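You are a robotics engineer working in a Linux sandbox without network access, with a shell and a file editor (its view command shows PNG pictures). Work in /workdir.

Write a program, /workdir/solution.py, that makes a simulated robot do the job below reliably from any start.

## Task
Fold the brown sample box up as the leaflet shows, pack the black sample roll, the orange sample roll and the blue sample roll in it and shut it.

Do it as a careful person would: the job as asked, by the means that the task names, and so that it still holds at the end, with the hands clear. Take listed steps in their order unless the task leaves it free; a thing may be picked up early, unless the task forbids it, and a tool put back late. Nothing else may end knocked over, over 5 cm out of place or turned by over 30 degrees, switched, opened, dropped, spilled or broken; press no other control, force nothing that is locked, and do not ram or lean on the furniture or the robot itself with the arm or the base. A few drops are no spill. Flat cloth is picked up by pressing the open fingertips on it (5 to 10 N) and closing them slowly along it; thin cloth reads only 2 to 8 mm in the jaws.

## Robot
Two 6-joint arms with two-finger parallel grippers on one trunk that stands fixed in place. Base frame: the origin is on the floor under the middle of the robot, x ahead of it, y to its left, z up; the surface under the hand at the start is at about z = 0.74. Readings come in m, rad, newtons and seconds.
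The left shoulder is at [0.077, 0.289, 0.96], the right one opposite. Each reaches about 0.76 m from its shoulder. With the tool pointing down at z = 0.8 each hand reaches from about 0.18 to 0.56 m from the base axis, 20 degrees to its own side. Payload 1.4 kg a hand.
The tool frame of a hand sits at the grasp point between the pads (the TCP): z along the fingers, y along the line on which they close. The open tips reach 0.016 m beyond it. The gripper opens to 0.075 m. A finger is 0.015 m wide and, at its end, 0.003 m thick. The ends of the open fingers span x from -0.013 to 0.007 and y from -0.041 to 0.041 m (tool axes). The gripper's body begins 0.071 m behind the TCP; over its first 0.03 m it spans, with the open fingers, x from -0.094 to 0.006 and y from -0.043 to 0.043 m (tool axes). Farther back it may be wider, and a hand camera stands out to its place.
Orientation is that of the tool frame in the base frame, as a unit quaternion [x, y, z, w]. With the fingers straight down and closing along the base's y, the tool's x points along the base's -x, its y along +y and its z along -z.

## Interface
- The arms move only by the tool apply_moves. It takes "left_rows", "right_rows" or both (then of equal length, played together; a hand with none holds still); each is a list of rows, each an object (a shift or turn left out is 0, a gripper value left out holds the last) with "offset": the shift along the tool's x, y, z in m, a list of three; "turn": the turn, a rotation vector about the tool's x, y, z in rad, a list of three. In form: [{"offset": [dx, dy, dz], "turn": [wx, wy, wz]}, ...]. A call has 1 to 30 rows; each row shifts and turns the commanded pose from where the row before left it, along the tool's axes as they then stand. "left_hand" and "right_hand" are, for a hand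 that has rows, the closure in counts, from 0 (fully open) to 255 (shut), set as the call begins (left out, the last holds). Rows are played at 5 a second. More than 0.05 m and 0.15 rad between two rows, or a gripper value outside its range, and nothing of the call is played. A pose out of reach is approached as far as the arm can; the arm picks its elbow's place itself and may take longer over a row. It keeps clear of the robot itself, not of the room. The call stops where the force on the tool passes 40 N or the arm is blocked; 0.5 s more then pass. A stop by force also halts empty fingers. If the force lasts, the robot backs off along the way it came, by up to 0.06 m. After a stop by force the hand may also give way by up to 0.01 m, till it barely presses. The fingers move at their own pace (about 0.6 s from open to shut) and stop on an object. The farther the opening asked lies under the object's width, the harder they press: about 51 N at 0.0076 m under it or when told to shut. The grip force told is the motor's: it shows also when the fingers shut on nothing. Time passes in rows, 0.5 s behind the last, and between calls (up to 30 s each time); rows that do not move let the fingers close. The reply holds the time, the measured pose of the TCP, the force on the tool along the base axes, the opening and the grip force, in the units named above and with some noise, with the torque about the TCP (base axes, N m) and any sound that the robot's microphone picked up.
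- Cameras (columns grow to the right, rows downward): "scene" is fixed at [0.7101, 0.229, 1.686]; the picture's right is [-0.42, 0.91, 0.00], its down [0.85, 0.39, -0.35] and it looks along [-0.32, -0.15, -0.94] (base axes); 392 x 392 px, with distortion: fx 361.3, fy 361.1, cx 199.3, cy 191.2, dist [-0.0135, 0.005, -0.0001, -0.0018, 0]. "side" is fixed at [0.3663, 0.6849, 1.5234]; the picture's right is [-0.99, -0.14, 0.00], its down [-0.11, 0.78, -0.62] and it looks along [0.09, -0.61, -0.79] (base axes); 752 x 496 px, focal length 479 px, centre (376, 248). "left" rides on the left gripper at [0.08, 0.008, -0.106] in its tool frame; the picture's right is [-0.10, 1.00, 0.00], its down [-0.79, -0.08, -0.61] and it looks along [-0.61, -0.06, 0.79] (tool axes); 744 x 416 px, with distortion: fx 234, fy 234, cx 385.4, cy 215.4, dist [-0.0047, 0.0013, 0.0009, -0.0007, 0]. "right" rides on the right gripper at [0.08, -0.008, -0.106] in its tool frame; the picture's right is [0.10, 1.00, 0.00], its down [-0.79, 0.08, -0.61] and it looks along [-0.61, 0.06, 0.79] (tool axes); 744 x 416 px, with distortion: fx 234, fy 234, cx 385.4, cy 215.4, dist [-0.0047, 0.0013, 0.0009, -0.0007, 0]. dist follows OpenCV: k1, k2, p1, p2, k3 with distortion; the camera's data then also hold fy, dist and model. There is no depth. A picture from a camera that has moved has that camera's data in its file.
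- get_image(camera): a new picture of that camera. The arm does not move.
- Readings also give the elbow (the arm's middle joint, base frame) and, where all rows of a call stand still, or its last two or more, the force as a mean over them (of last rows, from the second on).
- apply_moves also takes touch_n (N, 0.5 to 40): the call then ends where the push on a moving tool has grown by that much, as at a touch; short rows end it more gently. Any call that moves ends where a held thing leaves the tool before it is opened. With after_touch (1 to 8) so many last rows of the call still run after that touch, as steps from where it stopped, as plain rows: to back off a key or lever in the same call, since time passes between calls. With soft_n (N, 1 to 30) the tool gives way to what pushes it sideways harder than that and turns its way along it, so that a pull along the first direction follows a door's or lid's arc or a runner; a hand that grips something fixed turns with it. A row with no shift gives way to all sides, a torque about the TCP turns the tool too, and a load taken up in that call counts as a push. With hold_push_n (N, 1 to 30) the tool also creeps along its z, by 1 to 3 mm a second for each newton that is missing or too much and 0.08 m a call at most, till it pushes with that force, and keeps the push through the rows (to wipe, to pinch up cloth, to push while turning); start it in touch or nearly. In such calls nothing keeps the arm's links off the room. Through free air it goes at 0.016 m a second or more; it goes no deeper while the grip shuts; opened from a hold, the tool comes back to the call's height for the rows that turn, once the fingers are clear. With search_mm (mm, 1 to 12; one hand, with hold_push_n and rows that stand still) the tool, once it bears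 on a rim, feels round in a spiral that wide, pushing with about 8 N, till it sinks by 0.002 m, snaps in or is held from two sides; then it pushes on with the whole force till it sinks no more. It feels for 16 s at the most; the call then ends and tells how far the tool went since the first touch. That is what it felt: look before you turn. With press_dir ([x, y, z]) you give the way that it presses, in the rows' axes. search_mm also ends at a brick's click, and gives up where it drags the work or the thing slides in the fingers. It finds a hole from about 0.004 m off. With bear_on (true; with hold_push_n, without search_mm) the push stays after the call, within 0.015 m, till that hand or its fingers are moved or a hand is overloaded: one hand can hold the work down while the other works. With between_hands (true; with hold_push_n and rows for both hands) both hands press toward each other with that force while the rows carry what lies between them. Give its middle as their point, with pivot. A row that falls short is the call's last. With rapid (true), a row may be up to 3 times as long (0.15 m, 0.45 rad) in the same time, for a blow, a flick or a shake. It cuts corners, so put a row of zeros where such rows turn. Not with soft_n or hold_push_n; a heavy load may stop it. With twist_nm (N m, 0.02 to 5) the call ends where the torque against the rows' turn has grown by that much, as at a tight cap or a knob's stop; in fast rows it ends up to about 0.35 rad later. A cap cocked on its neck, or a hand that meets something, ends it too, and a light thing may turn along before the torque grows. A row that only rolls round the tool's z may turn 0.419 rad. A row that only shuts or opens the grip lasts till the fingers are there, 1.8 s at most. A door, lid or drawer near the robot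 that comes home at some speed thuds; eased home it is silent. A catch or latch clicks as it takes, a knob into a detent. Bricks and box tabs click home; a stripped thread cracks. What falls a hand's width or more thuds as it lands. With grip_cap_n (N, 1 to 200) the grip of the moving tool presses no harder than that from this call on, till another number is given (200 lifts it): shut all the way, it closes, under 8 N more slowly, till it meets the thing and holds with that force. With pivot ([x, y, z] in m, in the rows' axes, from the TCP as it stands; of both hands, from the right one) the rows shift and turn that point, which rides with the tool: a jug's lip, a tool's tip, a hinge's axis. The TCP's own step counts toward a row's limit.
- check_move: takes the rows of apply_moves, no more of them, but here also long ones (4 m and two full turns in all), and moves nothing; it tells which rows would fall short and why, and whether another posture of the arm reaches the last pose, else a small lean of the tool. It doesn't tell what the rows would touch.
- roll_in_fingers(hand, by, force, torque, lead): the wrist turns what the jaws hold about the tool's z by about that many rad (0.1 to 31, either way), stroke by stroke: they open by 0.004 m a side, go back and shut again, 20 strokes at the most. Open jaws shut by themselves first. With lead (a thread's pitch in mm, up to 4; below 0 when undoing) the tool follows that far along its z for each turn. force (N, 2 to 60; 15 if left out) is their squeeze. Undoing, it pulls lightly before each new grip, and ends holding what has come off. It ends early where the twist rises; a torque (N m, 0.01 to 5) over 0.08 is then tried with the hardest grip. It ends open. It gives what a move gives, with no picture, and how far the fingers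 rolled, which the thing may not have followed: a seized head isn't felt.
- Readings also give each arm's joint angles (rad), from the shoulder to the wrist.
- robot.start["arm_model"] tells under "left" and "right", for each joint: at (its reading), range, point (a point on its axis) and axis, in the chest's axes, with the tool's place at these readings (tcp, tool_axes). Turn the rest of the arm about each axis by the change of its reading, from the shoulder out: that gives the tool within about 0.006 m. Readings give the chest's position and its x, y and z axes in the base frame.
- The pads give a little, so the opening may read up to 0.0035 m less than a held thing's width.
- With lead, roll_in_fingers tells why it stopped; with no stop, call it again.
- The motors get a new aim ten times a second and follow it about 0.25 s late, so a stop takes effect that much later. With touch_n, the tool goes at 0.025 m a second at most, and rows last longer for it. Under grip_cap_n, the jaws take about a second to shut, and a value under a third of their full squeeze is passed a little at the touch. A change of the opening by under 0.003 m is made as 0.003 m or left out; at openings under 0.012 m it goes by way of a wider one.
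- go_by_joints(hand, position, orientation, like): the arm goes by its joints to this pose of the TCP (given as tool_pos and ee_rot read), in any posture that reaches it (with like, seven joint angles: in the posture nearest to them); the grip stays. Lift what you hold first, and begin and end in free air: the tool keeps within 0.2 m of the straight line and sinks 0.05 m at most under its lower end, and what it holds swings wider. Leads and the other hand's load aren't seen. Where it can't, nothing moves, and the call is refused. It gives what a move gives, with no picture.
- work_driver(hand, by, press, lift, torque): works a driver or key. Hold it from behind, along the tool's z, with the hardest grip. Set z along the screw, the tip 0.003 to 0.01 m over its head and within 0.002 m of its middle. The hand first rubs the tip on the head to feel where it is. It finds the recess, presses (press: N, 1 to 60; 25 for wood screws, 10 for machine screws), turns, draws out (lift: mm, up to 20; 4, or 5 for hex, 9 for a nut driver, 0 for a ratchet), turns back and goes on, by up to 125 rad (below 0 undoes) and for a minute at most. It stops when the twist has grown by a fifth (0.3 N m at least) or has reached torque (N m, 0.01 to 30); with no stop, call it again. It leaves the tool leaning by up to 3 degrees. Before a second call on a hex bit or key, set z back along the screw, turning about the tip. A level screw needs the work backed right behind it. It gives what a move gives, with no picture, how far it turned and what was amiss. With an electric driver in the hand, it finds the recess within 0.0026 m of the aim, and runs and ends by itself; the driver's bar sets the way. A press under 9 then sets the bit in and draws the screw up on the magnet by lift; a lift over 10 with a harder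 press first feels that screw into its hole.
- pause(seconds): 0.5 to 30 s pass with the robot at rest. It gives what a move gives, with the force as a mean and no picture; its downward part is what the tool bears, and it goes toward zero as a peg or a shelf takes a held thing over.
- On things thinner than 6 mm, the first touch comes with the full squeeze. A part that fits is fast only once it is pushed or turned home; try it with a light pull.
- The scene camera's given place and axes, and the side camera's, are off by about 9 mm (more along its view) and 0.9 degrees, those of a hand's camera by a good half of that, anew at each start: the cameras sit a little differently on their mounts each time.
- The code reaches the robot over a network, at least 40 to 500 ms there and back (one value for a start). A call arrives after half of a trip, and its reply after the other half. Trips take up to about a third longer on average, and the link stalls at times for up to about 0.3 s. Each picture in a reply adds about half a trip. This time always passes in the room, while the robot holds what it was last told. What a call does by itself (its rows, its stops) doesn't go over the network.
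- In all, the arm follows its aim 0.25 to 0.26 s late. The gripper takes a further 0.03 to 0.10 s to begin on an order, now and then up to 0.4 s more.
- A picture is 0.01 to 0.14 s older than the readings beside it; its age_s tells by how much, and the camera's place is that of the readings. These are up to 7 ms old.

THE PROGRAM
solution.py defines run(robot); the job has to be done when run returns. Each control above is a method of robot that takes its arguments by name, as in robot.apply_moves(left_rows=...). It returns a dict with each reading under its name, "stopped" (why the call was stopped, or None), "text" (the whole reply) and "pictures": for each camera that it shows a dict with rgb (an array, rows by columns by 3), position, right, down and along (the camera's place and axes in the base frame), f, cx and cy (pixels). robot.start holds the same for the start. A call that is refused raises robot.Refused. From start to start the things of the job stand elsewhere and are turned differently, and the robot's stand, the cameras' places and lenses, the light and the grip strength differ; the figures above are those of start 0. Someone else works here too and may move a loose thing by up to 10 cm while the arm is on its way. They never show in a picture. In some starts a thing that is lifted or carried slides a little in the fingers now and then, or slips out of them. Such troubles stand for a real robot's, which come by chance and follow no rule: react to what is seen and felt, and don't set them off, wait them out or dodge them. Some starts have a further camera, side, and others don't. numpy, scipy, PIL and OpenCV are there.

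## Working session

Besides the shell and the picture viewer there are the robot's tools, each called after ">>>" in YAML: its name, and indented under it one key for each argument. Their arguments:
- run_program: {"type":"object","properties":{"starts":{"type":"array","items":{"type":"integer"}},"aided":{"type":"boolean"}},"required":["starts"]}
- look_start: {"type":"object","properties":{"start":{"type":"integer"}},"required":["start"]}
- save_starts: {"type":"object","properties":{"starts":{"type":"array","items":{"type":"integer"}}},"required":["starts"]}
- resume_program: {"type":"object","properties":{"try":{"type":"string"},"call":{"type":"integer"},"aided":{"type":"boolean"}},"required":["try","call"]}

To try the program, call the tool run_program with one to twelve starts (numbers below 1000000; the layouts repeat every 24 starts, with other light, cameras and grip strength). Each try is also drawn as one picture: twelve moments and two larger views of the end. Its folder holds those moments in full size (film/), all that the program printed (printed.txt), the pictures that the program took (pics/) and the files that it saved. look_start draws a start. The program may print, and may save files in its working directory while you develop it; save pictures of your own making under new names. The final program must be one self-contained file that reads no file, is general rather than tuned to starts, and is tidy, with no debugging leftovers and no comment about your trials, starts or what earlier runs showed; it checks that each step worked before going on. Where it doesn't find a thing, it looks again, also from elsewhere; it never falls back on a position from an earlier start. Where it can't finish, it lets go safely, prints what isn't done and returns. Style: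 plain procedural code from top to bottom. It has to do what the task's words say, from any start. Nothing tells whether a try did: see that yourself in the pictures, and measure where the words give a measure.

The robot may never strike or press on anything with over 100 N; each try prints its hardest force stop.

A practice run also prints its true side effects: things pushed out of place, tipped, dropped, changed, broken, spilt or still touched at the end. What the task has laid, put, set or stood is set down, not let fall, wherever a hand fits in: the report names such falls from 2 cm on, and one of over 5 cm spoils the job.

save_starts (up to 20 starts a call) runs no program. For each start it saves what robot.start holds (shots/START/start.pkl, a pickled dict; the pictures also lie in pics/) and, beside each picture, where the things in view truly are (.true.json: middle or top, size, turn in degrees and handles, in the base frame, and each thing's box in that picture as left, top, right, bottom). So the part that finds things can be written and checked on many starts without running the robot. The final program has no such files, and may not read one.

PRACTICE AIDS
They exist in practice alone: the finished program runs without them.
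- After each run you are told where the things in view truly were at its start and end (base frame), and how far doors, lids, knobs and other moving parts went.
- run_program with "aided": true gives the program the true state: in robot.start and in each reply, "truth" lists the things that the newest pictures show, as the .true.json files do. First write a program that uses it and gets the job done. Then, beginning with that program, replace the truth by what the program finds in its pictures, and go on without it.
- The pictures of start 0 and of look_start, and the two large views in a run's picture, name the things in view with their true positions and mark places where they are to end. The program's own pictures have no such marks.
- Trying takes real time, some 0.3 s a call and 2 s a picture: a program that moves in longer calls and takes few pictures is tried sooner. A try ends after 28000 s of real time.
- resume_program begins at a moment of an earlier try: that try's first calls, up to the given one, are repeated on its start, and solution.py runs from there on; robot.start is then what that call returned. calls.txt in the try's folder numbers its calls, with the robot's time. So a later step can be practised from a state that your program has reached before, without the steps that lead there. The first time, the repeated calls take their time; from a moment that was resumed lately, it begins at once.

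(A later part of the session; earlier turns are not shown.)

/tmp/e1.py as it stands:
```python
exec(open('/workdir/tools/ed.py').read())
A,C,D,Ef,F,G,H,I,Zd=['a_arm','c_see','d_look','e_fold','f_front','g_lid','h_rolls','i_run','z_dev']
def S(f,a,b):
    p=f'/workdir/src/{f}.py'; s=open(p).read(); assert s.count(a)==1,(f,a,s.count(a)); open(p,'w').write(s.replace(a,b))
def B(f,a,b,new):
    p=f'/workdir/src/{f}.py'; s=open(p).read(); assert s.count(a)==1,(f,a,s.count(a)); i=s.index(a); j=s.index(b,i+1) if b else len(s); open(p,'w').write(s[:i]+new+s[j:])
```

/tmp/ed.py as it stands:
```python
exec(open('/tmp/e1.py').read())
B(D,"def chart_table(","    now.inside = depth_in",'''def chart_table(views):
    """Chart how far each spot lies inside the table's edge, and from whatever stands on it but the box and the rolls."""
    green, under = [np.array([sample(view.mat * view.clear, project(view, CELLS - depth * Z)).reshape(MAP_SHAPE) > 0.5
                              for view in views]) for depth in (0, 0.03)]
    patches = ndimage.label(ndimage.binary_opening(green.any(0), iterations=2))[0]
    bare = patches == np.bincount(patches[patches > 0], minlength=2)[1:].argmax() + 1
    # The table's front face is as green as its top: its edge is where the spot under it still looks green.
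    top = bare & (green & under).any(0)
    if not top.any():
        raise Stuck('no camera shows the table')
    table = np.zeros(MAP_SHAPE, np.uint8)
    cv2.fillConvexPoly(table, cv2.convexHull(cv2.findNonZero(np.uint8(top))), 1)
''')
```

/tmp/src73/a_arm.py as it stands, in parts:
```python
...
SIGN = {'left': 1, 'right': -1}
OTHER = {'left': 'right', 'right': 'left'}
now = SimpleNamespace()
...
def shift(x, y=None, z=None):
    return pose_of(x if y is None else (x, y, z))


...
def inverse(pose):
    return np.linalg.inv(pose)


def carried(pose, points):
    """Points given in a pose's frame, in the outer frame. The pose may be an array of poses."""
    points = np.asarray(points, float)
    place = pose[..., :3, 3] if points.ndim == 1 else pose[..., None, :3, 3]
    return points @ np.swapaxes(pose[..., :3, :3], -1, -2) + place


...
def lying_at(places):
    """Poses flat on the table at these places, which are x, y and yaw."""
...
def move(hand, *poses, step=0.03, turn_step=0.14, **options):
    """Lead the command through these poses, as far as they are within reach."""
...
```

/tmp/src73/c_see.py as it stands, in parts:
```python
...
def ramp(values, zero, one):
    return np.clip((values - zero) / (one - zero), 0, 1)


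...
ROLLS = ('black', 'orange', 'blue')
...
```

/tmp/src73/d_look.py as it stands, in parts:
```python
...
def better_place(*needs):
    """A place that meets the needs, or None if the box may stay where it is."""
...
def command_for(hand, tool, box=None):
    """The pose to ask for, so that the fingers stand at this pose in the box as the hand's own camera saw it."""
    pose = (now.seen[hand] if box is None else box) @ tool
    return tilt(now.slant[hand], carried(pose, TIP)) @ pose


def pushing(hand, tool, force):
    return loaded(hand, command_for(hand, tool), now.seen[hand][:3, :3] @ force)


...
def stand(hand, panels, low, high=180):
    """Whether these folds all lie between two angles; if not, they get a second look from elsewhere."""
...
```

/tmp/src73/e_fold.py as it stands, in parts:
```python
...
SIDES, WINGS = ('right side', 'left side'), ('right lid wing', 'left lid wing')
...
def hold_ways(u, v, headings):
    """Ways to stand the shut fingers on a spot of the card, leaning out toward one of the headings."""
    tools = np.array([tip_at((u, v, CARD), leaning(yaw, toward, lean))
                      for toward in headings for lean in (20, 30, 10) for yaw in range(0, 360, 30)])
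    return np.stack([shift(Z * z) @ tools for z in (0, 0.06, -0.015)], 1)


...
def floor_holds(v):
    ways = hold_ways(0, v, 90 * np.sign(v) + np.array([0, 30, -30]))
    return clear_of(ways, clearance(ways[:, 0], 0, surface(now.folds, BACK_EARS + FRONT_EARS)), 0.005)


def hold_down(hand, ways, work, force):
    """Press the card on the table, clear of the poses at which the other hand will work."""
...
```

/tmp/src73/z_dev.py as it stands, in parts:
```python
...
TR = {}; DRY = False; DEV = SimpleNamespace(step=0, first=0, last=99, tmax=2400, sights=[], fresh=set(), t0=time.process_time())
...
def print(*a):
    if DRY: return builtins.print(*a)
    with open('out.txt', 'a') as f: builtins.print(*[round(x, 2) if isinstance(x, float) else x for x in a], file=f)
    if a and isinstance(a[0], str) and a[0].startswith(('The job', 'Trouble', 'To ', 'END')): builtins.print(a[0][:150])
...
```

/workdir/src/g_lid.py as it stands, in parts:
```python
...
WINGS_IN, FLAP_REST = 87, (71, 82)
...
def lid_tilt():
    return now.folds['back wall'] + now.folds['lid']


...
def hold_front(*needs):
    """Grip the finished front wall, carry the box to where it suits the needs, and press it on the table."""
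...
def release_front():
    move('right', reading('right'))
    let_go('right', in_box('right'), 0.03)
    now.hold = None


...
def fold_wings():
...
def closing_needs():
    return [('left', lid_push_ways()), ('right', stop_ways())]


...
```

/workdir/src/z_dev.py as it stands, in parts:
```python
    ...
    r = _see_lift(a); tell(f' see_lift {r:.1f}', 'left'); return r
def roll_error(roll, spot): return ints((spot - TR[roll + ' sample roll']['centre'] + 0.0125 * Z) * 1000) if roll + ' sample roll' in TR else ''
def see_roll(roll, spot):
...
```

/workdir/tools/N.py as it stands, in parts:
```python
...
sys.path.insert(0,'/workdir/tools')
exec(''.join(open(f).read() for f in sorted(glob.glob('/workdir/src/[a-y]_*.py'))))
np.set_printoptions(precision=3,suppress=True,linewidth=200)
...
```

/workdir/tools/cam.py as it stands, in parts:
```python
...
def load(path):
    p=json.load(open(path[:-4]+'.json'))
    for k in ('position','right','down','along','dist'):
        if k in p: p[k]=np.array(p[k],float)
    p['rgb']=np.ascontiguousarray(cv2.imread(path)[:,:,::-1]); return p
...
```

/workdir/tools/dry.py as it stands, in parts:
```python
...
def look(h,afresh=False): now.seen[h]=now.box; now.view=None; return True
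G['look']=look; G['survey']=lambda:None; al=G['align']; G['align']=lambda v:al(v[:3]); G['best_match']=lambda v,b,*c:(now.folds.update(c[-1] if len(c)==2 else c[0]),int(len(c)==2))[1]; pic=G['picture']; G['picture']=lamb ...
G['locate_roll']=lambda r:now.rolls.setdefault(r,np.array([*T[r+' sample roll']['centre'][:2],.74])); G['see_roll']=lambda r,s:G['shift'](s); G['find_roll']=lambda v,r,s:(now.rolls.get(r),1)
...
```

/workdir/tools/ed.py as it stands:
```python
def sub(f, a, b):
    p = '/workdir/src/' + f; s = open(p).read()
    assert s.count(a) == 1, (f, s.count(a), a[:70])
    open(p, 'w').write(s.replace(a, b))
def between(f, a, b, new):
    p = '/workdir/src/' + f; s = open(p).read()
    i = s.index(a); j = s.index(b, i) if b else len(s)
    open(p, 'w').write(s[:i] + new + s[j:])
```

```bash
cd /workdir; cat > /tmp/p.py <<'E'
exec(open('/tmp/e1.py').read())
S(Ef,'''    """Press the card on the table, clear of the poses at which the other hand will work."""''','''    """Press the card on the table, clear of where the other hand will work. Touch first: the push's command is oblique."""''')
S(Ef,"    move(hand, pushing(hand, tool, force * Z), pushing(hand, tool, force), step=0.012)",
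"    move(hand, command_for(hand, shift(-0.009 * Z) @ tool), step=0.012)\n    move(hand, pushing(hand, tool, force * Z), pushing(hand, tool, force), step=0.012)")
S(Ef,"hold_ways(-0.094, -0.03,","hold_ways(-0.098, -0.03,")
S(Ef,"(OTHER[hand], floor_holds(-0.108 * SIGN[hand]))]","(OTHER[hand], floor_holds(-0.112 * SIGN[hand]))]")
S(Ef,"hold_down(OTHER[hand], floor_holds(-0.108 * SIGN[hand])","hold_down(OTHER[hand], floor_holds(-0.112 * SIGN[hand])")
S(F,"('left', floor_holds(0.025))]","('left', floor_holds(0.03))]")
S(F,"hold_down('left', floor_holds(0.025)","hold_down('left', floor_holds(0.03)")
E
python3 /tmp/p.py; for s in 81 94; do echo $s; sed -n '/== 14/,$p' runs/072_start$s/out.txt | grep -v see_roll | cut -c1-150; done; echo 76;  sed -n '/== 14/,$p' runs/072_start76/out.txt | cut -c1-150
```

```text
81
626 t1315 == 14 pack the blue roll a0 cpu82: LS89 RS89? LFE90 RFE90? LBE90 RBE90? FW89 WT82/79 IW96/100 BW43 LID12 FL75 LW90 RW87/89 box[402,1,5] e[1,
635 t1327   LOOK True q[0.69, 0.56, 0.12, 0.61, 0.61]  box[402,1,5] e[-5,-30,-10] tip[-44,280,190] w0.0 F[3,1,0]
644 t1341  push_lid BW90/44 LID64/9 box[391,-5,6] e[6,-24,-11] tip[0,-17,94] w0.0 F[2,0,1]
654 t1352  lower_lid LID73/66 box[391,-5,6] e[0,3,1] tip[1,-27,73] w0.0 F[0,1,1]
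663 t1361  lower_lid LID77/66 FL112/75 box[392,-4,7] e[-1,2,0] tip[3,-30,62] w0.0 F[-1,4,7]
669 t1368  lower_lid LID78/66 FL115/75 box[390,0,7] e[1,-2,0] tip[0,-29,62] w0.0 F[-1,5,8]
   | 676 ap  left hand out of reach, approached as far as the arm can: row 2 (row 2: the arm would meet the other arm; short by 0.005 m and 0.0 rad)
   | 678 ap  left hand out of reach, approached as far as the arm can: row 1 (row 1: the arm would meet the other arm; short by 0.005 m and 0.0 rad)
679 t1377  lower_lid BW85/90 LID76/66 FL80/75 box[388,14,8] e[3,-16,-1] tip[-1,-24,64] w0.0 F[-1,3,1]
   | 680 ap  left hand out of reach, approached as far as the arm can: row 1 (row 1: the arm would meet the other arm; short by 0.005 m and 0.017 rad)
682 t1381  tuck_flap BW84/90 LID76/66 box[388,14,8] e[3,-16,-1] tip[-1,-25,64] w0.0 F[-1,1,1]
683 t1387  leave_lid BW29/90 LID29/66 FL74 box[390,13,9] e[1,-15,-2]
692 t1403  overlook BW37/42 LID35/30 box[390,13,9] e[-4,14,-6] tip[-54,42,239] w74.3 F[3,-4,2]
To shut the lid did not work at once.
696 t1413  overlook  box[390,13,9] e[1,8,-1] tip[-64,-20,234] w74.8 F[-1,-1,-1]
706 t1428  pick_roll orange  box[390,13,9] e[1,8,-1] tip[56,-13,9] w50.8 F[0,0,0]
713 t1437  set_roll_down  box[390,13,9] e[1,8,-1]
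723 t1456  pick_roll blue  box[401,3,1] e[-10,18,7] tip[-50,-19,5] w53.3 F[1,1,2]
730 t1466  set_roll_down LID36/30 box[423,-27,-19] e[-32,48,27]
730 t1466  clear_walls LID36/30 box[423,-27,-19] e[-32,48,27]
747 t1491  push_lid BW82/43 LID69/31 box[422,-27,-19] e[-17,8,-6] tip[1,-24,100] w0.0 F[0,0,3]
755 t1500  lower_lid LID77/70 box[422,-27,-19] e[-1,3,0] tip[-2,-30,74] w0.0 F[0,0,1]
764 t1510  lower_lid BW88/81 LID81/70 FL101/74 box[425,-23,-15] e[-4,-1,-4] tip[4,-34,57] w0.0 F[-3,2,7]
765 t1511  tuck_flap BW90/81 LID81/70 FL76 box[425,-23,-15] e[-4,-1,-4] tip[4,-34,57] w0.0 F[-2,2,7]
768 t1514  lower_lid BW87/81 LID81/70 FL80/74 box[437,-45,-14] e[-16,21,-5] tip[25,-47,53] w0.0 F[-4,3,12]
772 t1555  press_lid_home BW87/81 LID82/70 FL75 box[437,-45,-14] e[-16,21,-5]
773 t1558  leave_lid BW86/81 LID82/70 box[437,-45,-14] e[-16,21,-5]
780 t1573  overlook BW47 LID46 box[437,-45,-14] e[-9,12,-6] tip[-61,66,242] w75.0 F[-3,1,-2]
To shut the lid did not work at once.
784 t1583  overlook  box[437,-45,-14] e[4,4,0] tip[-142,-54,228] w75.0 F[1,-2,-1]
794 t1598  pick_roll blue  box[437,-44,-14] e[4,3,0] tip[-55,-21,0] w50.4 F[0,0,0]
801 t1607  set_roll_down  box[437,-44,-14] e[4,3,0]
801 t1607  clear_walls  box[437,-44,-14] e[4,3,0]
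816 t1629  push_lid BW82/47 LID70/44 box[437,-44,-14] e[-19,6,-6] tip[2,-22,103] w0.0 F[0,0,3]
825 t1639  lower_lid LID80/68 box[437,-44,-14] e[0,3,0] tip[0,-31,73] w0.0 F[0,0,1]
833 t1647  lower_lid BW88/84 LID87/68 FL99/75 box[440,-41,-12] e[-3,0,-2] tip[5,-34,51] w0.0 F[0,1,2]
834 t1649  tuck_flap LID88/68 FL89/75 box[440,-41,-12] e[-3,0,-2] tip[5,-34,51] w0.0 F[0,1,2]
835 t1650  lower_lid LID93/68 FL86/75 box[440,-41,-12] e[-3,0,-2] tip[5,-34,39] w0.0 F[1,0,1]
839 t1691  press_lid_home LID95/68 FL85/75 box[438,-39,-13] e[-1,-2,-1]
840 t1695  leave_lid LID95/68 FL85/75 box[438,-39,-13] e[-1,-2,-1]
847 t1709  overlook FL85/75 box[438,-39,-13] e[0,11,-5] tip[-48,-21,137] w75.0 F[-1,1,0]
847 t1709 == 15 shut the lid a2 cpu99: LS90 RS90? LFE90 RFE90 LBE89/91 RBE89?/90 FW89 WT83/78 IW96/100 BW88 LID95/100 FL85/75 LW87/85 RW87? box[438,-3
END step 15 t1715 LS90 RS90? LFE90 RFE90 LBE89/91 RBE89?/90 FW89 WT83/78 IW96/100 BW88 LID95/100 FL85/75 LW87/85 RW87?
94
636 t1356 == 14 pack the blue roll a0 cpu78: LS90 RS89 LFE90 RFE90 LBE90/92 RBE89? FW89 WT82/78 IW97/100 BW45 LID13/10 FL76 LW89 RW93?/96 box[429,11,7
653 t1381  push_lid BW91/49 LID60/10 box[434,5,9] e[-14,14,-1] tip[-4,-18,97] w0.0 F[-2,1,2]
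663 t1392  lower_lid LID75/62 box[434,5,9] e[-1,7,2] tip[-4,-28,73] w0.0 F[3,-2,1]
672 t1402  lower_lid LID78/62 FL109/75 box[434,6,9] e[-1,6,2] tip[-4,-30,66] w0.0 F[-1,6,12]
678 t1409  lower_lid LID80/62 FL117/75 box[433,7,9] e[0,5,2] tip[-4,-28,66] w0.0 F[-1,4,7]
686 t1418  lower_lid BW86/88 LID84/62 FL116/75 box[433,9,10] e[0,3,1] tip[-5,-25,66] w0.0 F[0,5,9]
688 t1422  tuck_flap LID84/62 FL77/75 box[431,12,10] e[2,0,1] tip[-6,-23,67] w0.0 F[-1,2,0]
689 t1427  leave_lid BW54/88 LID50/62 box[431,11,10] e[2,1,1]
696 t1441  overlook  box[431,11,10] e[3,1,2] tip[-53,60,233] w75.0 F[-3,4,-2]
To shut the lid did not work at once.
700 t1452  overlook  box[431,11,10] e[-1,24,3] tip[-55,-54,221] w74.7 F[-2,-1,0]
710 t1467  pick_roll blue  box[431,11,10] e[-1,24,3] tip[-54,-22,6] w50.6 F[0,-1,2]
717 t1476  set_roll_down  box[429,11,10] e[1,24,3]
717 t1476  clear_walls  box[429,11,10] e[1,24,3]
732 t1499  push_lid BW83/52 LID70/50 box[429,10,10] e[2,-1,1] tip[-5,-20,101] w0.0 F[1,-2,2]
741 t1509  lower_lid BW85/78 LID81/73 box[429,10,10] e[-2,6,3] tip[-6,-26,73] w0.0 F[1,1,1]
749 t1518  lower_lid BW87/78 LID90/73 FL99/79 box[432,11,10] e[-5,5,3] tip[-3,-32,49] w0.0 F[-1,4,4]
750 t1520  tuck_flap BW86/78 LID90/73 FL88/79 box[432,11,10] e[-5,5,3] tip[-3,-32,50] w0.0 F[0,1,2]
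751 t1522  lower_lid BW87/78 LID95/73 FL84/79 box[432,11,10] e[-5,5,3] tip[-4,-33,38] w0.0 F[0,1,3]
755 t1563  press_lid_home BW87/78 LID95/73 FL84/79 box[432,11,10] e[-5,5,3]
756 t1566  leave_lid BW87/78 LID95/73 FL84/79 box[432,11,10] e[-5,5,3]
763 t1581  overlook FL84/79 box[432,11,10] e[0,-1,1] tip[-33,20,127] w74.7 F[-1,2,-1]
763 t1581 == 15 shut the lid a1 cpu88: LS90 RS90? LFE90 RFE90? LBE89/92 RBE89? FW89 WT82/78 IW97/100 BW87 LID95/92 FL84/79 LW87/89 RW92/95 box[432,11,
END step 15 t1586 LS90 RS90? LFE90 RFE90 LBE89/92 RBE89 FW89 WT82/78 IW97/100 BW87 LID95?/92 FL84/79 LW87/89 RW92?/95
76
568 t1232 == 14 pack the blue roll a0 cpu74: LS90 RS90?/92 LFE90 RFE90? LBE90 RBE89? FW89 WT82/78 IW97/100 BW44 LID13 FL78 LW89 RW92/94 box[401,4,4] e
586 t1259  push_lid BW90/45 LID62/12 box[401,4,4] e[-5,6,3] tip[-2,-21,95] w0.0 F[-2,2,1]
595 t1269  lower_lid LID74/63 box[401,4,4] e[-2,1,2] tip[-2,-30,73] w0.0 F[0,1,1]
604 t1279  lower_lid LID83/63 FL110/78 box[404,6,6] e[-5,-1,0] tip[1,-33,55] w0.0 F[-1,2,6]
605 t1281  tuck_flap LID85/63 FL94/78 box[404,6,6] e[-5,-1,0] tip[1,-34,52] w0.0 F[1,2,3]
606 t1282  lower_lid LID92/63 FL89/78 box[404,4,6] e[-5,1,0] tip[1,-36,39] w0.0 F[0,2,4]
609 t1322  press_lid_home BW86/90 LID92/63 FL87/78 box[404,4,6] e[-5,1,0]
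610 t1326  leave_lid LID92/63 FL87/78 box[404,4,6] e[-5,1,0]
617 t1340  overlook FL87/78 box[404,4,6] e[1,-2,3] tip[-2,31,121] w74.9 F[-7,6,-1]
617 t1340 == 15 shut the lid a0 cpu79: LS90/92 RS90/92 LFE90? RFE90? LBE89/91 RBE89 FW89? WT82/78 IW97/100 BW86/89 LID92/89 FL87/78 LW89/92 RW92/94 bo
END step 15 t1346 LS90/92 RS90?/92 LFE90 RFE90 LBE89/91 RBE89 FW89 WT82/78 IW97/100 BW86/89 LID92/89 FL87/78 LW89?/92 RW92?/94
```

```bash
cd /workdir; cat > /tmp/q.py <<'E'
import glob,pickle,numpy as np
exec(''.join(open(f).read() for f in sorted(glob.glob('/workdir/src/[a-y]_*.py'))))
for d in sorted(glob.glob('runs/07[12]_*')):
    s=d[5:]
    for st,roll in zip((12,13,14),ROLLS):
        try: n,S,TR,_=pickle.load(open(f'{d}/state_{st}.pkl','rb'))
        except Exception: break
        B=lying_at([*TR['']['centre'][:2],TR['']['yaw']])
        s+=' |'+' '.join(str((carried(inverse(B),TR[r+' sample roll']['centre'])[:2]*1000).round().astype(int).tolist()).replace(' ','') for r in ROLLS[:st-11])
    o=open(d+'/out.txt').read(); i=o.find('== 15')
    print(s, o[i:i+22] if i>0 else '')
E
python3 /tmp/q.py
```

```text
071_start50 |[-5,30] |[-5,30] [20,-35] |[-4,32] [20,-36] [-41,-33] == 15 shut the lid a0 
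071_start51 |[-2,30] |[-2,30] [23,-33] |[-2,32] [23,-34] [-38,-34] == 15 shut the lid a1 
071_start53 |[8,35] |[8,35] [21,-32] |[8,35] [21,-32] [-39,-30] == 15 shut the lid a0 
071_start55 |[-1,32] |[-1,32] [23,-33] |[0,33] [23,-33] [-42,-30] == 15 shut the lid a1 
071_start56 |[-8,30] |[-8,30] [21,-34] |[-8,33] [21,-35] [-47,-33] == 15 shut the lid a0 
071_start58 |[-5,31] |[-5,32] [24,-30] |[-5,34] [24,-30] [-44,-32] 
071_start59 |[-7,27] |[-7,27] [25,-31] |[-7,35] [25,-31] [-42,-31] == 15 shut the lid a0 
071_start62 
071_start64 |[-10,27] |[-10,27] [22,-32] |[-10,34] [22,-33] [-43,-32] == 15 shut the lid a0 
071_start68 
071_start69 |[0,36] |[0,36] [26,-35] |[0,36] [26,-35] [-44,-33] == 15 shut the lid a0 
071_start71 |[-1,30] |[-1,30] [17,-38] |[-2,31] [17,-37] [-41,-52] 
072_start73 |[-3,34] |[-3,34] [23,-31] |[-3,36] [23,-30] [-40,-29] 
072_start76 |[-13,31] |[-13,31] [26,-33] |[-12,37] [26,-33] [-41,-30] == 15 shut the lid a0 
072_start78 |[-6,28] |[-6,28] [22,-34] |[-6,33] [22,-34] [-42,-33] == 15 shut the lid a0 
072_start81 |[-6,30] |[-6,30] [26,-33] |[-6,34] [26,-33] [-43,-32] == 15 shut the lid a2 
072_start84 |[2,32] |[2,32] [23,-32] |[3,33] [23,-32] [-41,-31] == 15 shut the lid a0 
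072_start85 |[-5,28] |[-5,28] [26,-33] |[-5,34] [26,-33] [-42,-32] == 15 shut the lid a0 
072_start86 |[-1,31] |[-1,31] [23,-32] |[0,33] [23,-33] [-38,-32] == 15 shut the lid a0 
072_start87 
072_start89 |[-3,31] |[-3,31] [21,-33] |[-3,35] [21,-34] [-39,-31] == 15 shut the lid a0 
072_start90 |[-4,32] |[-4,32] [20,-35] |[-4,32] [20,-35] [-45,-33] == 15 shut the lid a0 
072_start91 
072_start94 |[-8,29] |[-8,29] [26,-33] |[-8,33] [26,-33] [-44,-31] == 15 shut the lid a1 
```

```bash
cd /workdir; cat > /tmp/p.py <<'E'
exec(open('/tmp/e1.py').read())
S(H,"SLOTS = ((0.01, 0.035), (0.038, -0.03), (-0.032, -0.03))","SLOTS = ((0.013, 0.036), (0.042, -0.03), (-0.026, -0.03))")
S(G,"def fold_wings():\n    for wing in [wing for wing in WINGS if now.folds[wing] < WINGS_IN]:","def fold_wings(enough=WINGS_IN):\n    for wing in [wing for wing in WINGS if now.folds[wing] < enough]:")
S(G,'''def shut_lid():
    """The right fingers keep the box from sliding while the left hand pushes the lid over and down."""
    if now.attempt and lid_tilt() < 115:
        clear_walls()
    if better_place(*closing_needs()) is not None:
        hold_front(*closing_needs())
        release_front()
''','''def unjam_lid():
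    """What stops the lid is a roll under a wing, or a wing that lands on a side wall."""
    if lid_tilt() < 115:
        clear_walls()
        if not stand('left', WINGS, 83):
            fold_wings(83)


def shut_lid():
    """The right fingers keep the box from sliding while the left hand pushes the lid over and down."""
    if now.attempt:
        unjam_lid()
    if now.hold is not None or better_place(*closing_needs()) is not None:
        hold_front(*closing_needs())
        release_front()
''')
S(C,"""    return {'black': black, 'orange': ramp(red, 0.32, 0.42), 'blue': ramp(yellow, -0.15, -0.27) * ramp(red, 0, -0.08)}[roll] * view.clear""",
"""    blue = ramp(yellow, -0.15, -0.27) * ramp(red, 0, -0.08)
    return {'black': black, 'orange': ramp(red, 0.32, 0.42), 'blue': blue}[roll] * view.clear""")
S(Ef,"""EDGES = [*[(u * su, v, 90 + 90 * su) for su in (1, -1)
           for u, v in ((.077, -.157), (.119, -.1), (.12, -.035), (.12, .035), (.119, .1), (.107, .18), (.107, .25), (.066, .305))],
""","""SIDE_EDGES = (.077, -.157), (.119, -.1), (.12, -.035), (.12, .035), (.119, .1), (.107, .18), (.107, .25), (.066, .305)
EDGES = [*[(u * su, v, 90 + 90 * su) for su in (1, -1) for u, v in SIDE_EDGES],
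""")
E
python3 /tmp/p.py
sed -i 's/(now.folds.update(c\[-1\] if len(c)==2 else c\[0\]),int(len(c)==2))\[1\]/(now.folds.update(c[-1] if len(c)==3 else c[0]),2*int(len(c)==3))[1]/' tools/dry.py
cat > exp/w1.py <<'E'
_shut=shut_lid; _is=lid_is_shut
def shut_lid():
    if now.attempt==0: now.folds.update({'back wall':52,'lid':49,'left lid wing':75,'right lid wing':76}); return
    _shut()
def lid_is_shut(): return now.attempt>0
def clear_walls(): pass
E
./mk w1; (timeout 200 python3 tools/dry.py 1 2>&1 | sed -n '/== 14/,$p' | cut -c1-150) & (timeout 200 python3 tools/dry.py 14 2>&1 | cut -c1-150 > /tmp/d14); wait; cat /tmp/d14
```

```text
364 t960 == 14 pack the blue roll a0 cpu25:  box[428,30,10]
To shut the lid did not work at once.
375 t986  carry_for BW52 LID49 LW75 RW76 box[315,180,30]
   poor way choose left 10 -1.28
Trouble when trying to shut the lid: the box lies where the left hand cannot work on it
393 t1046 == 15 shut the lid a2 cpu28: RW93 box[315,180,30]
END step 15 t1054 LS89 RS89 LFE90 RFE90 LBE90 RBE90 FW89 WT79 IW100 BW52 LID49 FL78 LW75 RW93
0 t0 == 1 find the rolls a0 cpu5:  box[491,81,6]
39 t62 == 2 move the rolls out of the way a0 cpu5:  box[491,81,6]
48 t82  push_blank  box[457,71,30]
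56 t94  push_blank  box[449,59,35]
88 t170  carry_for LS35 RS80 box[453,55,35]
92 t197  carry_for RS88 RFE-18 RBE-18 box[453,55,35]
101 t211  carry_for LS88 box[465,55,55]
105 t240  carry_for LFE-18 LBE-18 box[428,105,0]
109 t247 == 3 fold the side walls up a0 cpu10:  box[428,105,0]
140 t339 == 4 fold the back ears in a0 cpu10: LBE90 RBE90 box[428,105,0]
147 t357  carry_for  box[415,-45,5]
179 t449 == 5 fold the front ears in a0 cpu12: LFE86 RFE86 box[415,-45,5]
189 t481  carry_for FW28 box[428,80,20]
193 t491 == 6 raise the front wall a0 cpu12:  box[428,80,20]
225 t549 == 7 roll the inner wall over a0 cpu13: LFE90 RFE90 FW89 WT79 IW100 box[428,80,20]
232 t565  carry_for  box[440,80,5]
249 t622 == 8 raise the back wall a0 cpu14: BW36 LID10 box[440,80,5]
251 t626  carry_for  box[453,-20,30]
266 t686  carry_for RW92 box[465,-20,-10]
281 t712  carry_for LW59 box[465,-20,5]
295 t770 == 9 fold the lid's wings in a0 cpu22: LW92 box[465,-20,5]
308 t821 == 10 fold the lid's flap in a0 cpu22: FL78 box[465,-20,5]
322 t876 == 11 stand the lid up a0 cpu22: BW47 box[465,-20,5]
342 t909 == 12 pack the black roll a0 cpu23:  box[465,-20,5]
358 t936 == 13 pack the orange roll a0 cpu23:  box[465,-20,5]
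374 t963 == 14 pack the blue roll a0 cpu23:  box[465,-20,5]
To shut the lid did not work at once.
385 t991  carry_for BW52 LID49 LW75 RW76 box[428,155,-40]
   poor way choose left 13 -1.2
Trouble when trying to shut the lid: the box lies where the left hand cannot work on it
390 t999 == 15 shut the lid a2 cpu25:  box[428,155,-40]
END step 15 t1005 LS89 RS89 LFE90 RFE90 LBE90 RBE90 FW89 WT79 IW100 BW52 LID49 FL78 LW75 RW76
```

```bash
cd /workdir; cat > /tmp/p.py <<'E'
exec(open('/tmp/e1.py').read())
S(G,"def fold_wings(enough=WINGS_IN):\n    for wing in [wing for wing in WINGS if now.folds[wing] < enough]:","def fold_wings():\n    for wing in [wing for wing in WINGS if now.folds[wing] < WINGS_IN]:")
B(G,"def unjam_lid():","    stop, clear, over, past",'''def shut_lid():
    """The right fingers keep the box from sliding while the left hand pushes the lid over and down."""
    if now.attempt and lid_tilt() < 115:
        clear_walls()
    if better_place(*closing_needs()) is not None:
        hold_front(*closing_needs())
        release_front()
''')
E
python3 /tmp/p.py; ./mk -; for p in "1 2" "6 14" "15 19"; do set -- $p; (timeout 200 python3 tools/dry.py $1 > /tmp/d$1 2>&1 & timeout 200 python3 tools/dry.py $2 > /tmp/d$2 2>&1; wait); done; for s in 1 2 6 14 15 19; do echo $s; grep -v "==\|carry_for\|push_blank" /tmp/d$s | cut -c1-140; done; ./mk final; awk 'length>130{print FILENAME": "FNR": "length}' solution.py; diff <(cat /tmp/src73/[a-y]*.py) solution.py; cp -r src /tmp/src75
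```

```text
1
   !!! arms right -0.007 ['travel', 'pick_roll', 'set_aside']
   !!! arms right -0.057 ['correct', 'pick_roll', 'set_aside']
   !!! arms right -0.052 ['set_aside', 'clear_rolls', 'carry_out']
   poor way choose right 4 0.12
END step 15 t1053 LS89 RS89 LFE90 RFE90 LBE90 RBE90 FW89 WT79 IW100 BW88 LID90 FL78 LW92 RW92
2
END step 15 t1019 LS89 RS89 LFE90 RFE90 LBE90 RBE90 FW89 WT79 IW100 BW88 LID90 FL78 LW92 RW92
6
END step 15 t1032 LS89 RS89 LFE90 RFE90 LBE90 RBE90 FW89 WT79 IW100 BW88 LID90 FL78 LW92 RW92
14
END step 15 t1059 LS89 RS89 LFE90 RFE90 LBE90 RBE90 FW89 WT79 IW100 BW88 LID90 FL78 LW92 RW92
15
   poor way choose right 4 0.12
END step 15 t1069 LS89 RS89 LFE90 RFE90 LBE90 RBE90 FW89 WT79 IW100 BW88 LID90 FL78 LW92 RW92
19
END step 15 t1041 LS89 RS89 LFE90 RFE90 LBE90 RBE90 FW89 WT79 IW100 BW88 LID90 FL78 LW92 RW92
711c711,712
<     return {'black': black, 'orange': ramp(red, 0.32, 0.42), 'blue': ramp(yellow, -0.15, -0.27) * ramp(red, 0, -0.08)}[roll] * view.clear
---
>     blue = ramp(yellow, -0.15, -0.27) * ramp(red, 0, -0.08)
>     return {'black': black, 'orange': ramp(red, 0.32, 0.42), 'blue': blue}[roll] * view.clear
1045,1046c1046,1047
< EDGES = [*[(u * su, v, 90 + 90 * su) for su in (1, -1)
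<            for u, v in ((.077, -.157), (.119, -.1), (.12, -.035), (.12, .035), (.119, .1), (.107, .18), (.107, .25), (.066, .305))],
---
> SIDE_EDGES = (.077, -.157), (.119, -.1), (.12, -.035), (.12, .035), (.119, .1), (.107, .18), (.107, .25), (.066, .305)
> EDGES = [*[(u * su, v, 90 + 90 * su) for su in (1, -1) for u, v in SIDE_EDGES],
1154c1155
<     """Press the card on the table, clear of the poses at which the other hand will work."""
---
>     """Press the card on the table, clear of where the other hand will work. Touch first: the push's command is oblique."""
1158a1160
>     move(hand, command_for(hand, shift(-0.009 * Z) @ tool), step=0.012)
1308c1310
<     ways = hold_ways(-0.094, -0.03, (-135, -110, -160))
---
>     ways = hold_ways(-0.098, -0.03, (-135, -110, -160))
1459c1461
<             (OTHER[hand], floor_holds(-0.108 * SIGN[hand]))]
---
>             (OTHER[hand], floor_holds(-0.112 * SIGN[hand]))]
1480c1482
<     hold_down(OTHER[hand], floor_holds(-0.108 * SIGN[hand]), work, -18 * Z)
---
>     hold_down(OTHER[hand], floor_holds(-0.112 * SIGN[hand]), work, -18 * Z)
1550c1552
<             ('left', floor_holds(0.025))]
---
>             ('left', floor_holds(0.03))]
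1589c1591
<     hold_down('left', floor_holds(0.025), way, (3 * min(now.attempt, 2) - 25) * Z)
---
>     hold_down('left', floor_holds(0.03), way, (3 * min(now.attempt, 2) - 25) * Z)
1694c1696
<     tilts, pulls = (45, 58, 70, 83, 97, 80, 62), np.array([0.35, 0.7, 1, 1, 1, 0.7, 0.2]) * (0.016 + 0.007 * min(now.attempt, 3))
---
>     tilts, pulls = (45, 58, 70, 83, 97, 80, 62), np.array([0.35, 0.7, 1, 1, 1, 0.7, 0.2]) * (0.016 + 0.006 * min(now.attempt, 3))
1710c1712,1713
<     overbend('left', way, 30, 8 + 3 * min(now.attempt, 2))
---
>     now.seen['left'] = flat
>     overbend('left', way, 30, 8 + 2 * min(now.attempt, 2))
1897c1900
< SLOTS = ((0.01, 0.035), (0.038, -0.03), (-0.032, -0.03))
---
> SLOTS = ((0.013, 0.036), (0.042, -0.03), (-0.026, -0.03))
```

>>> run_program:
  starts: [101,102,103,104,105,106,107,108,109,110]

```text
start 101: the program ran to its end; ended at 1068 s after 618 calls; force stops 0; side effects: none; picture: runs/075_start101/film.png
truly, at the start (base frame, m): brown sample box middle [0.4, 0.094, 0.741], turned 35.0 degrees; black sample roll middle [0.351, -0.302, 0.752], turned -159.0 degrees; brown sample box inside top [0.399, 0.096, 0.743], turned 35.0 degrees; orange sample roll middle [0.636, -0.177, 0.752], turned 178.0 degrees; blue sample roll middle [0.439, -0.138, 0.752], turned -157.0 degrees; brown sample box left back ear middle [0.258, 0.122, 0.741], turned to 0.0 degrees (shut 90.0, open 0.0); brown sample box left side middle [0.318, 0.036, 0.741], turned to 0.0 degrees (shut 90.0, open 0.0); brown sample box back wall middle [0.339, 0.181, 0.741], turned to -0.0 degrees (shut 90.0, open 0.0); brown sample box left front ear middle [0.379, -0.051, 0.741], turned to 0.0 degrees (shut 90.0, open 0.0); brown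 sample box left lid wing middle [0.205, 0.213, 0.741], turned to 0.0 degrees (shut 90.0, open 0.0); brown sample box lid middle [0.282, 0.263, 0.741], turned to -0.0 degrees (shut 90.0, open 0.0); brown sample box right back ear middle [0.422, 0.238, 0.741], turned to 0.0 degrees (shut 90.0, open 0.0); brown sample box front wall middle [0.461, 0.008, 0.741], turned to -0.0 degrees (shut 90.0, open 0.0); brown sample box right side middle [0.483, 0.152, 0.741], turned to 0.0 degrees (shut 90.0, open 0.0); brown sample box wall top middle [0.474, -0.011, 0.741], turned to 0.0 degrees (shut 90.0, open 0.0); brown sample box inner wall middle [0.487, -0.029, 0.741], turned to 0.0 degrees (shut 90.0, open 0.0)
truly, at the end (base frame, m): brown sample box middle [0.371, 0.111, 0.742], turned 26.0 degrees; black sample roll middle [0.351, -0.302, 0.752], turned -159.0 degrees; brown sample box inside top [0.371, 0.113, 0.743], turned 26.0 degrees; orange sample roll middle [0.56, -0.317, 0.752], turned 177.0 degrees; blue sample roll middle [0.453, -0.321, 0.752], turned -157.0 degrees; brown sample box lid flap middle [0.24, 0.383, 0.742], turned to 1.3 degrees (shut 90.0, open 0.0); brown sample box lid middle [0.282, 0.297, 0.741], turned to 0.1 degrees (shut 90.0, open 0.0); brown sample box right lid wing middle [0.363, 0.339, 0.742], turned to 0.6 degrees (shut 90.0, open 0.0); brown sample box left lid wing middle [0.199, 0.26, 0.746], turned to 17.0 degrees (shut 90.0, open 0.0); brown sample box right back ear middle [0.39, 0.213, 0.762], turned to 88.7 degrees (shut 90.0, open 0.0); brown sample box back wall middle [0.325, 0.206, 0.742], turned to -0.1 degrees (shut 90.0, open 0.0); brown sample box left back ear middle [0.275, 0.157, 0.766], turned to 89.8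 degrees (shut 90.0, open 0.0); brown sample box right side middle [0.446, 0.147, 0.761], turned to 85.1 degrees (shut 90.0, open 0.0); brown sample box left side middle [0.292, 0.073, 0.76], turned to 70.7 degrees (shut 90.0, open 0.0); brown sample box right front ear middle [0.462, 0.061, 0.762], turned to 85.8 degrees (shut 90.0, open 0.0); brown sample box left front ear middle [0.351, 0.0, 0.767], turned to 69.4 degrees (shut 90.0, open 0.0)
truly, parts that move: brown sample box left back ear turns from 90 (shut) to 0 (open) degrees: 0 at the start, -25.1 to 151.6 on the way, 89.8 at the end; brown sample box left side turns from 90 (shut) to 0 (open) degrees: 0 at the start, 0 to 146.5 on the way, 70.7 at the end; brown sample box back wall turns from 90 (shut) to 0 (open) degrees: -0 at the start, -1.3 to 10.8 on the way, -0.1 at the end; brown sample box left front ear turns from 90 (shut) to 0 (open) degrees: 0 at the start, -24.6 to 143.6 on the way, 69.4 at the end; brown sample box left lid wing turns from 90 (shut) to 0 (open) degrees: 0 at the start, 0 to 17.4 on the way, 17 at the end; brown sample box lid turns from 90 (shut) to 0 (open) degrees: -0 at the start, -2 to 2.1 on the way, 0.1 at the end; brown sample box right back ear turns from 90 (shut) to 0 (open) degrees: 0 at the start, -17.6 to 150 on the way, 88.7 at the end; brown sample box front wall turns from 90 (shut) to 0 (open) degrees: -0 at the start, -0.1 to 91 on the way, 26.6 at the end
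To roll the inner wall over did not work at once.
Trouble when trying to roll the inner wall over: the pinch did not bring the inner wall to the front wall
Trouble when trying to roll the inner wall over: the pinch did not bring the inner wall to the front wall
Trouble when trying to roll the inner wall over: the pinch did not bring the inner wall to the front wall
Trouble when trying to raise the back wall: the box is not where it should be
Trouble when trying to raise the back wall: the fingers shut on nothing
Trouble when trying to raise the back wall: the fingers shut on nothing
Trouble when trying to raise the back wall: the fingers shut on nothing
Trouble when trying to raise the back wall: the box is not where it should be
Trouble when trying to raise the back wall: the box is not where it should be
The job is not done: I could not raise the back wall, nor any step after that.

start 102: the program ran to its end; ended at 1239 s after 627 calls; force stops 0; side effects: none; picture: runs/075_start102/film.png
truly, at the start (base frame, m): brown sample box middle [0.483, 0.025, 0.741], turned -7.0 degrees; black sample roll middle [0.449, -0.33, 0.752], turned -35.0 degrees; brown sample box inside top [0.484, 0.026, 0.743], turned -7.0 degrees; orange sample roll middle [0.457, -0.193, 0.752], turned 166.0 degrees; blue sample roll middle [0.699, -0.322, 0.752], turned 30.0 degrees; brown sample box left side middle [0.384, 0.037, 0.741], turned to 0.0 degrees (shut 90.0, open 0.0); brown sample box left front ear middle [0.371, -0.069, 0.741], turned to 0.0 degrees (shut 90.0, open 0.0); brown sample box left back ear middle [0.397, 0.141, 0.741], turned to 0.0 degrees (shut 90.0, open 0.0); brown sample box inner wall middle [0.465, -0.124, 0.741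], turned to 0.0 degrees (shut 90.0, open 0.0); brown sample box wall top middle [0.468, -0.102, 0.741], turned to 0.0 degrees (shut 90.0, open 0.0); brown sample box front wall middle [0.47, -0.08, 0.741], turned to -0.0 degrees (shut 90.0, open 0.0); brown sample box back wall middle [0.497, 0.13, 0.741], turned to -0.0 degrees (shut 90.0, open 0.0); brown sample box left lid wing middle [0.419, 0.243, 0.741], turned to 0.0 degrees (shut 90.0, open 0.0); brown sample box right front ear middle [0.57, -0.094, 0.741], turned to 0.0 degrees (shut 90.0, open 0.0); brown sample box lid middle [0.509, 0.229, 0.741], turned to 0.0 degrees (shut 90.0, open 0.0); brown sample box right side middle [0.583, 0.012, 0.741], turned to 0.0 degrees (shut 90.0, open 0.0)
truly, at the end (base frame, m): brown sample box middle [0.42, 0.027, 0.741], turned 13.0 degrees; brown sample box inside top [0.419, 0.028, 0.743], turned 13.0 degrees; orange sample roll middle [0.455, 0.0, 0.755], turned 179.0 degrees; blue sample roll middle [0.395, -0.012, 0.755], turned 43.0 degrees; brown sample box left back ear middle [0.342, 0.094, 0.761], turned to 90.0 degrees (shut 90.0, open 0.0); brown sample box back wall middle [0.4, 0.111, 0.761], turned to 89.8 degrees (shut 90.0, open 0.0); brown sample box right back ear middle [0.459, 0.121, 0.761], turned to 89.5 degrees (shut 90.0, open 0.0); brown sample box left front ear middle [0.382, -0.068, 0.761], turned to 89.5 degrees (shut 90.0, open 0.0); brown sample box wall top middle [0.438, -0.055, 0.78], turned to 81.7 degrees (shut 90.0, open 0.0); brown sample box front wall middle [0.439, -0.058, 0.761], turned to 89.3 degrees (shut 90.0, open 0.0); brown sample box inner wall middle [0.437, -0.051, 0.762], turned to 97.1 degrees (shut 90.0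, open 0.0); brown sample box lid middle [0.418, 0.032, 0.776], turned to 92.5 degrees (shut 90.0, open 0.0); brown sample box lid flap middle [0.437, -0.047, 0.758], turned to 87.8 degrees (shut 90.0, open 0.0); brown sample box left lid wing middle [0.344, 0.012, 0.762], turned to 91.2 degrees (shut 90.0, open 0.0); brown sample box left side middle [0.34, 0.008, 0.761], turned to 89.3 degrees (shut 90.0, open 0.0); brown sample box right lid wing middle [0.493, 0.047, 0.762], turned to 92.0 degrees (shut 90.0, open 0.0)
truly, parts that move: brown sample box left side turns from 90 (shut) to 0 (open) degrees: 0 at the start, 0 to 147 on the way, 89.3 at the end; brown sample box left front ear turns from 90 (shut) to 0 (open) degrees: 0 at the start, -26.4 to 144.3 on the way, 89.5 at the end; brown sample box left back ear turns from 90 (shut) to 0 (open) degrees: 0 at the start, -26.9 to 151.4 on the way, 90 at the end; brown sample box inner wall turns from 90 (shut) to 0 (open) degrees: 0 at the start, 0 to 109.7 on the way, 97.1 at the end; brown sample box wall top turns from 90 (shut) to 0 (open) degrees: 0 at the start, 0 to 98.4 on the way, 81.7 at the end; brown sample box front wall turns from 90 (shut) to 0 (open) degrees: -0 at the start, -0.4 to 90.9 on the way, 89.3 at the end; brown sample box back wall turns from 90 (shut) to 0 (open) degrees: -0 at the start, -1.3 to 90.7 on the way, 89.8 at the end; brown sample box left lid wing turns from 90 (shut) to 0 (open) degrees: 0 at the start, 0 to 152.3 on the way, 91.2 at the end

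start 103: the program ran to its end; ended at 1324 s after 678 calls; force stops 0; side effects: none; picture: runs/075_start103/film.png
truly, at the start (base frame, m): brown sample box middle [0.407, -0.028, 0.741], turned -30.0 degrees; black sample roll middle [0.361, -0.279, 0.752], turned 122.0 degrees; brown sample box inside top [0.407, -0.027, 0.743], turned -30.0 degrees; orange sample roll middle [0.537, -0.268, 0.752], turned 5.0 degrees; blue sample roll middle [0.618, -0.199, 0.752], turned -168.0 degrees; brown sample box left side middle [0.319, 0.021, 0.741], turned to 0.0 degrees (shut 90.0, open 0.0); brown sample box left front ear middle [0.267, -0.072, 0.741], turned to 0.0 degrees (shut 90.0, open 0.0); brown sample box inner wall middle [0.332, -0.159, 0.741], turned to 0.0 degrees (shut 90.0, open 0.0); brown sample box left back ear middle [0.371, 0.112, 0.741], turned to 0.0 degrees (shut 90.0, open 0.0); brown sample box wall top middle [0.343, -0.14, 0.741], turned to 0.0 degrees (shut 90.0, open 0.0); brown sample box front wall middle [0.354, -0.12, 0.741], turned to -0.0 degrees (shut 90.0, open 0.0); brown sample box right front ear middle [0.441, -0.171, 0.741], turned to 0.0 degrees (shut 90.0, open 0.0); brown sample box back wall middle [0.459, 0.064, 0.741], turned to -0.0 degrees (shut 90.0, open 0.0); brown sample box right side middle [0.494, -0.078, 0.741], turned to 0.0 degrees (shut 90.0, open 0.0); brown sample box left lid wing middle [0.43, 0.198, 0.741], turned to 0.0 degrees (shut 90.0, open 0.0); brown sample box lid middle [0.508, 0.151, 0.741], turned to 0.0 degrees (shut 90.0, open 0.0)
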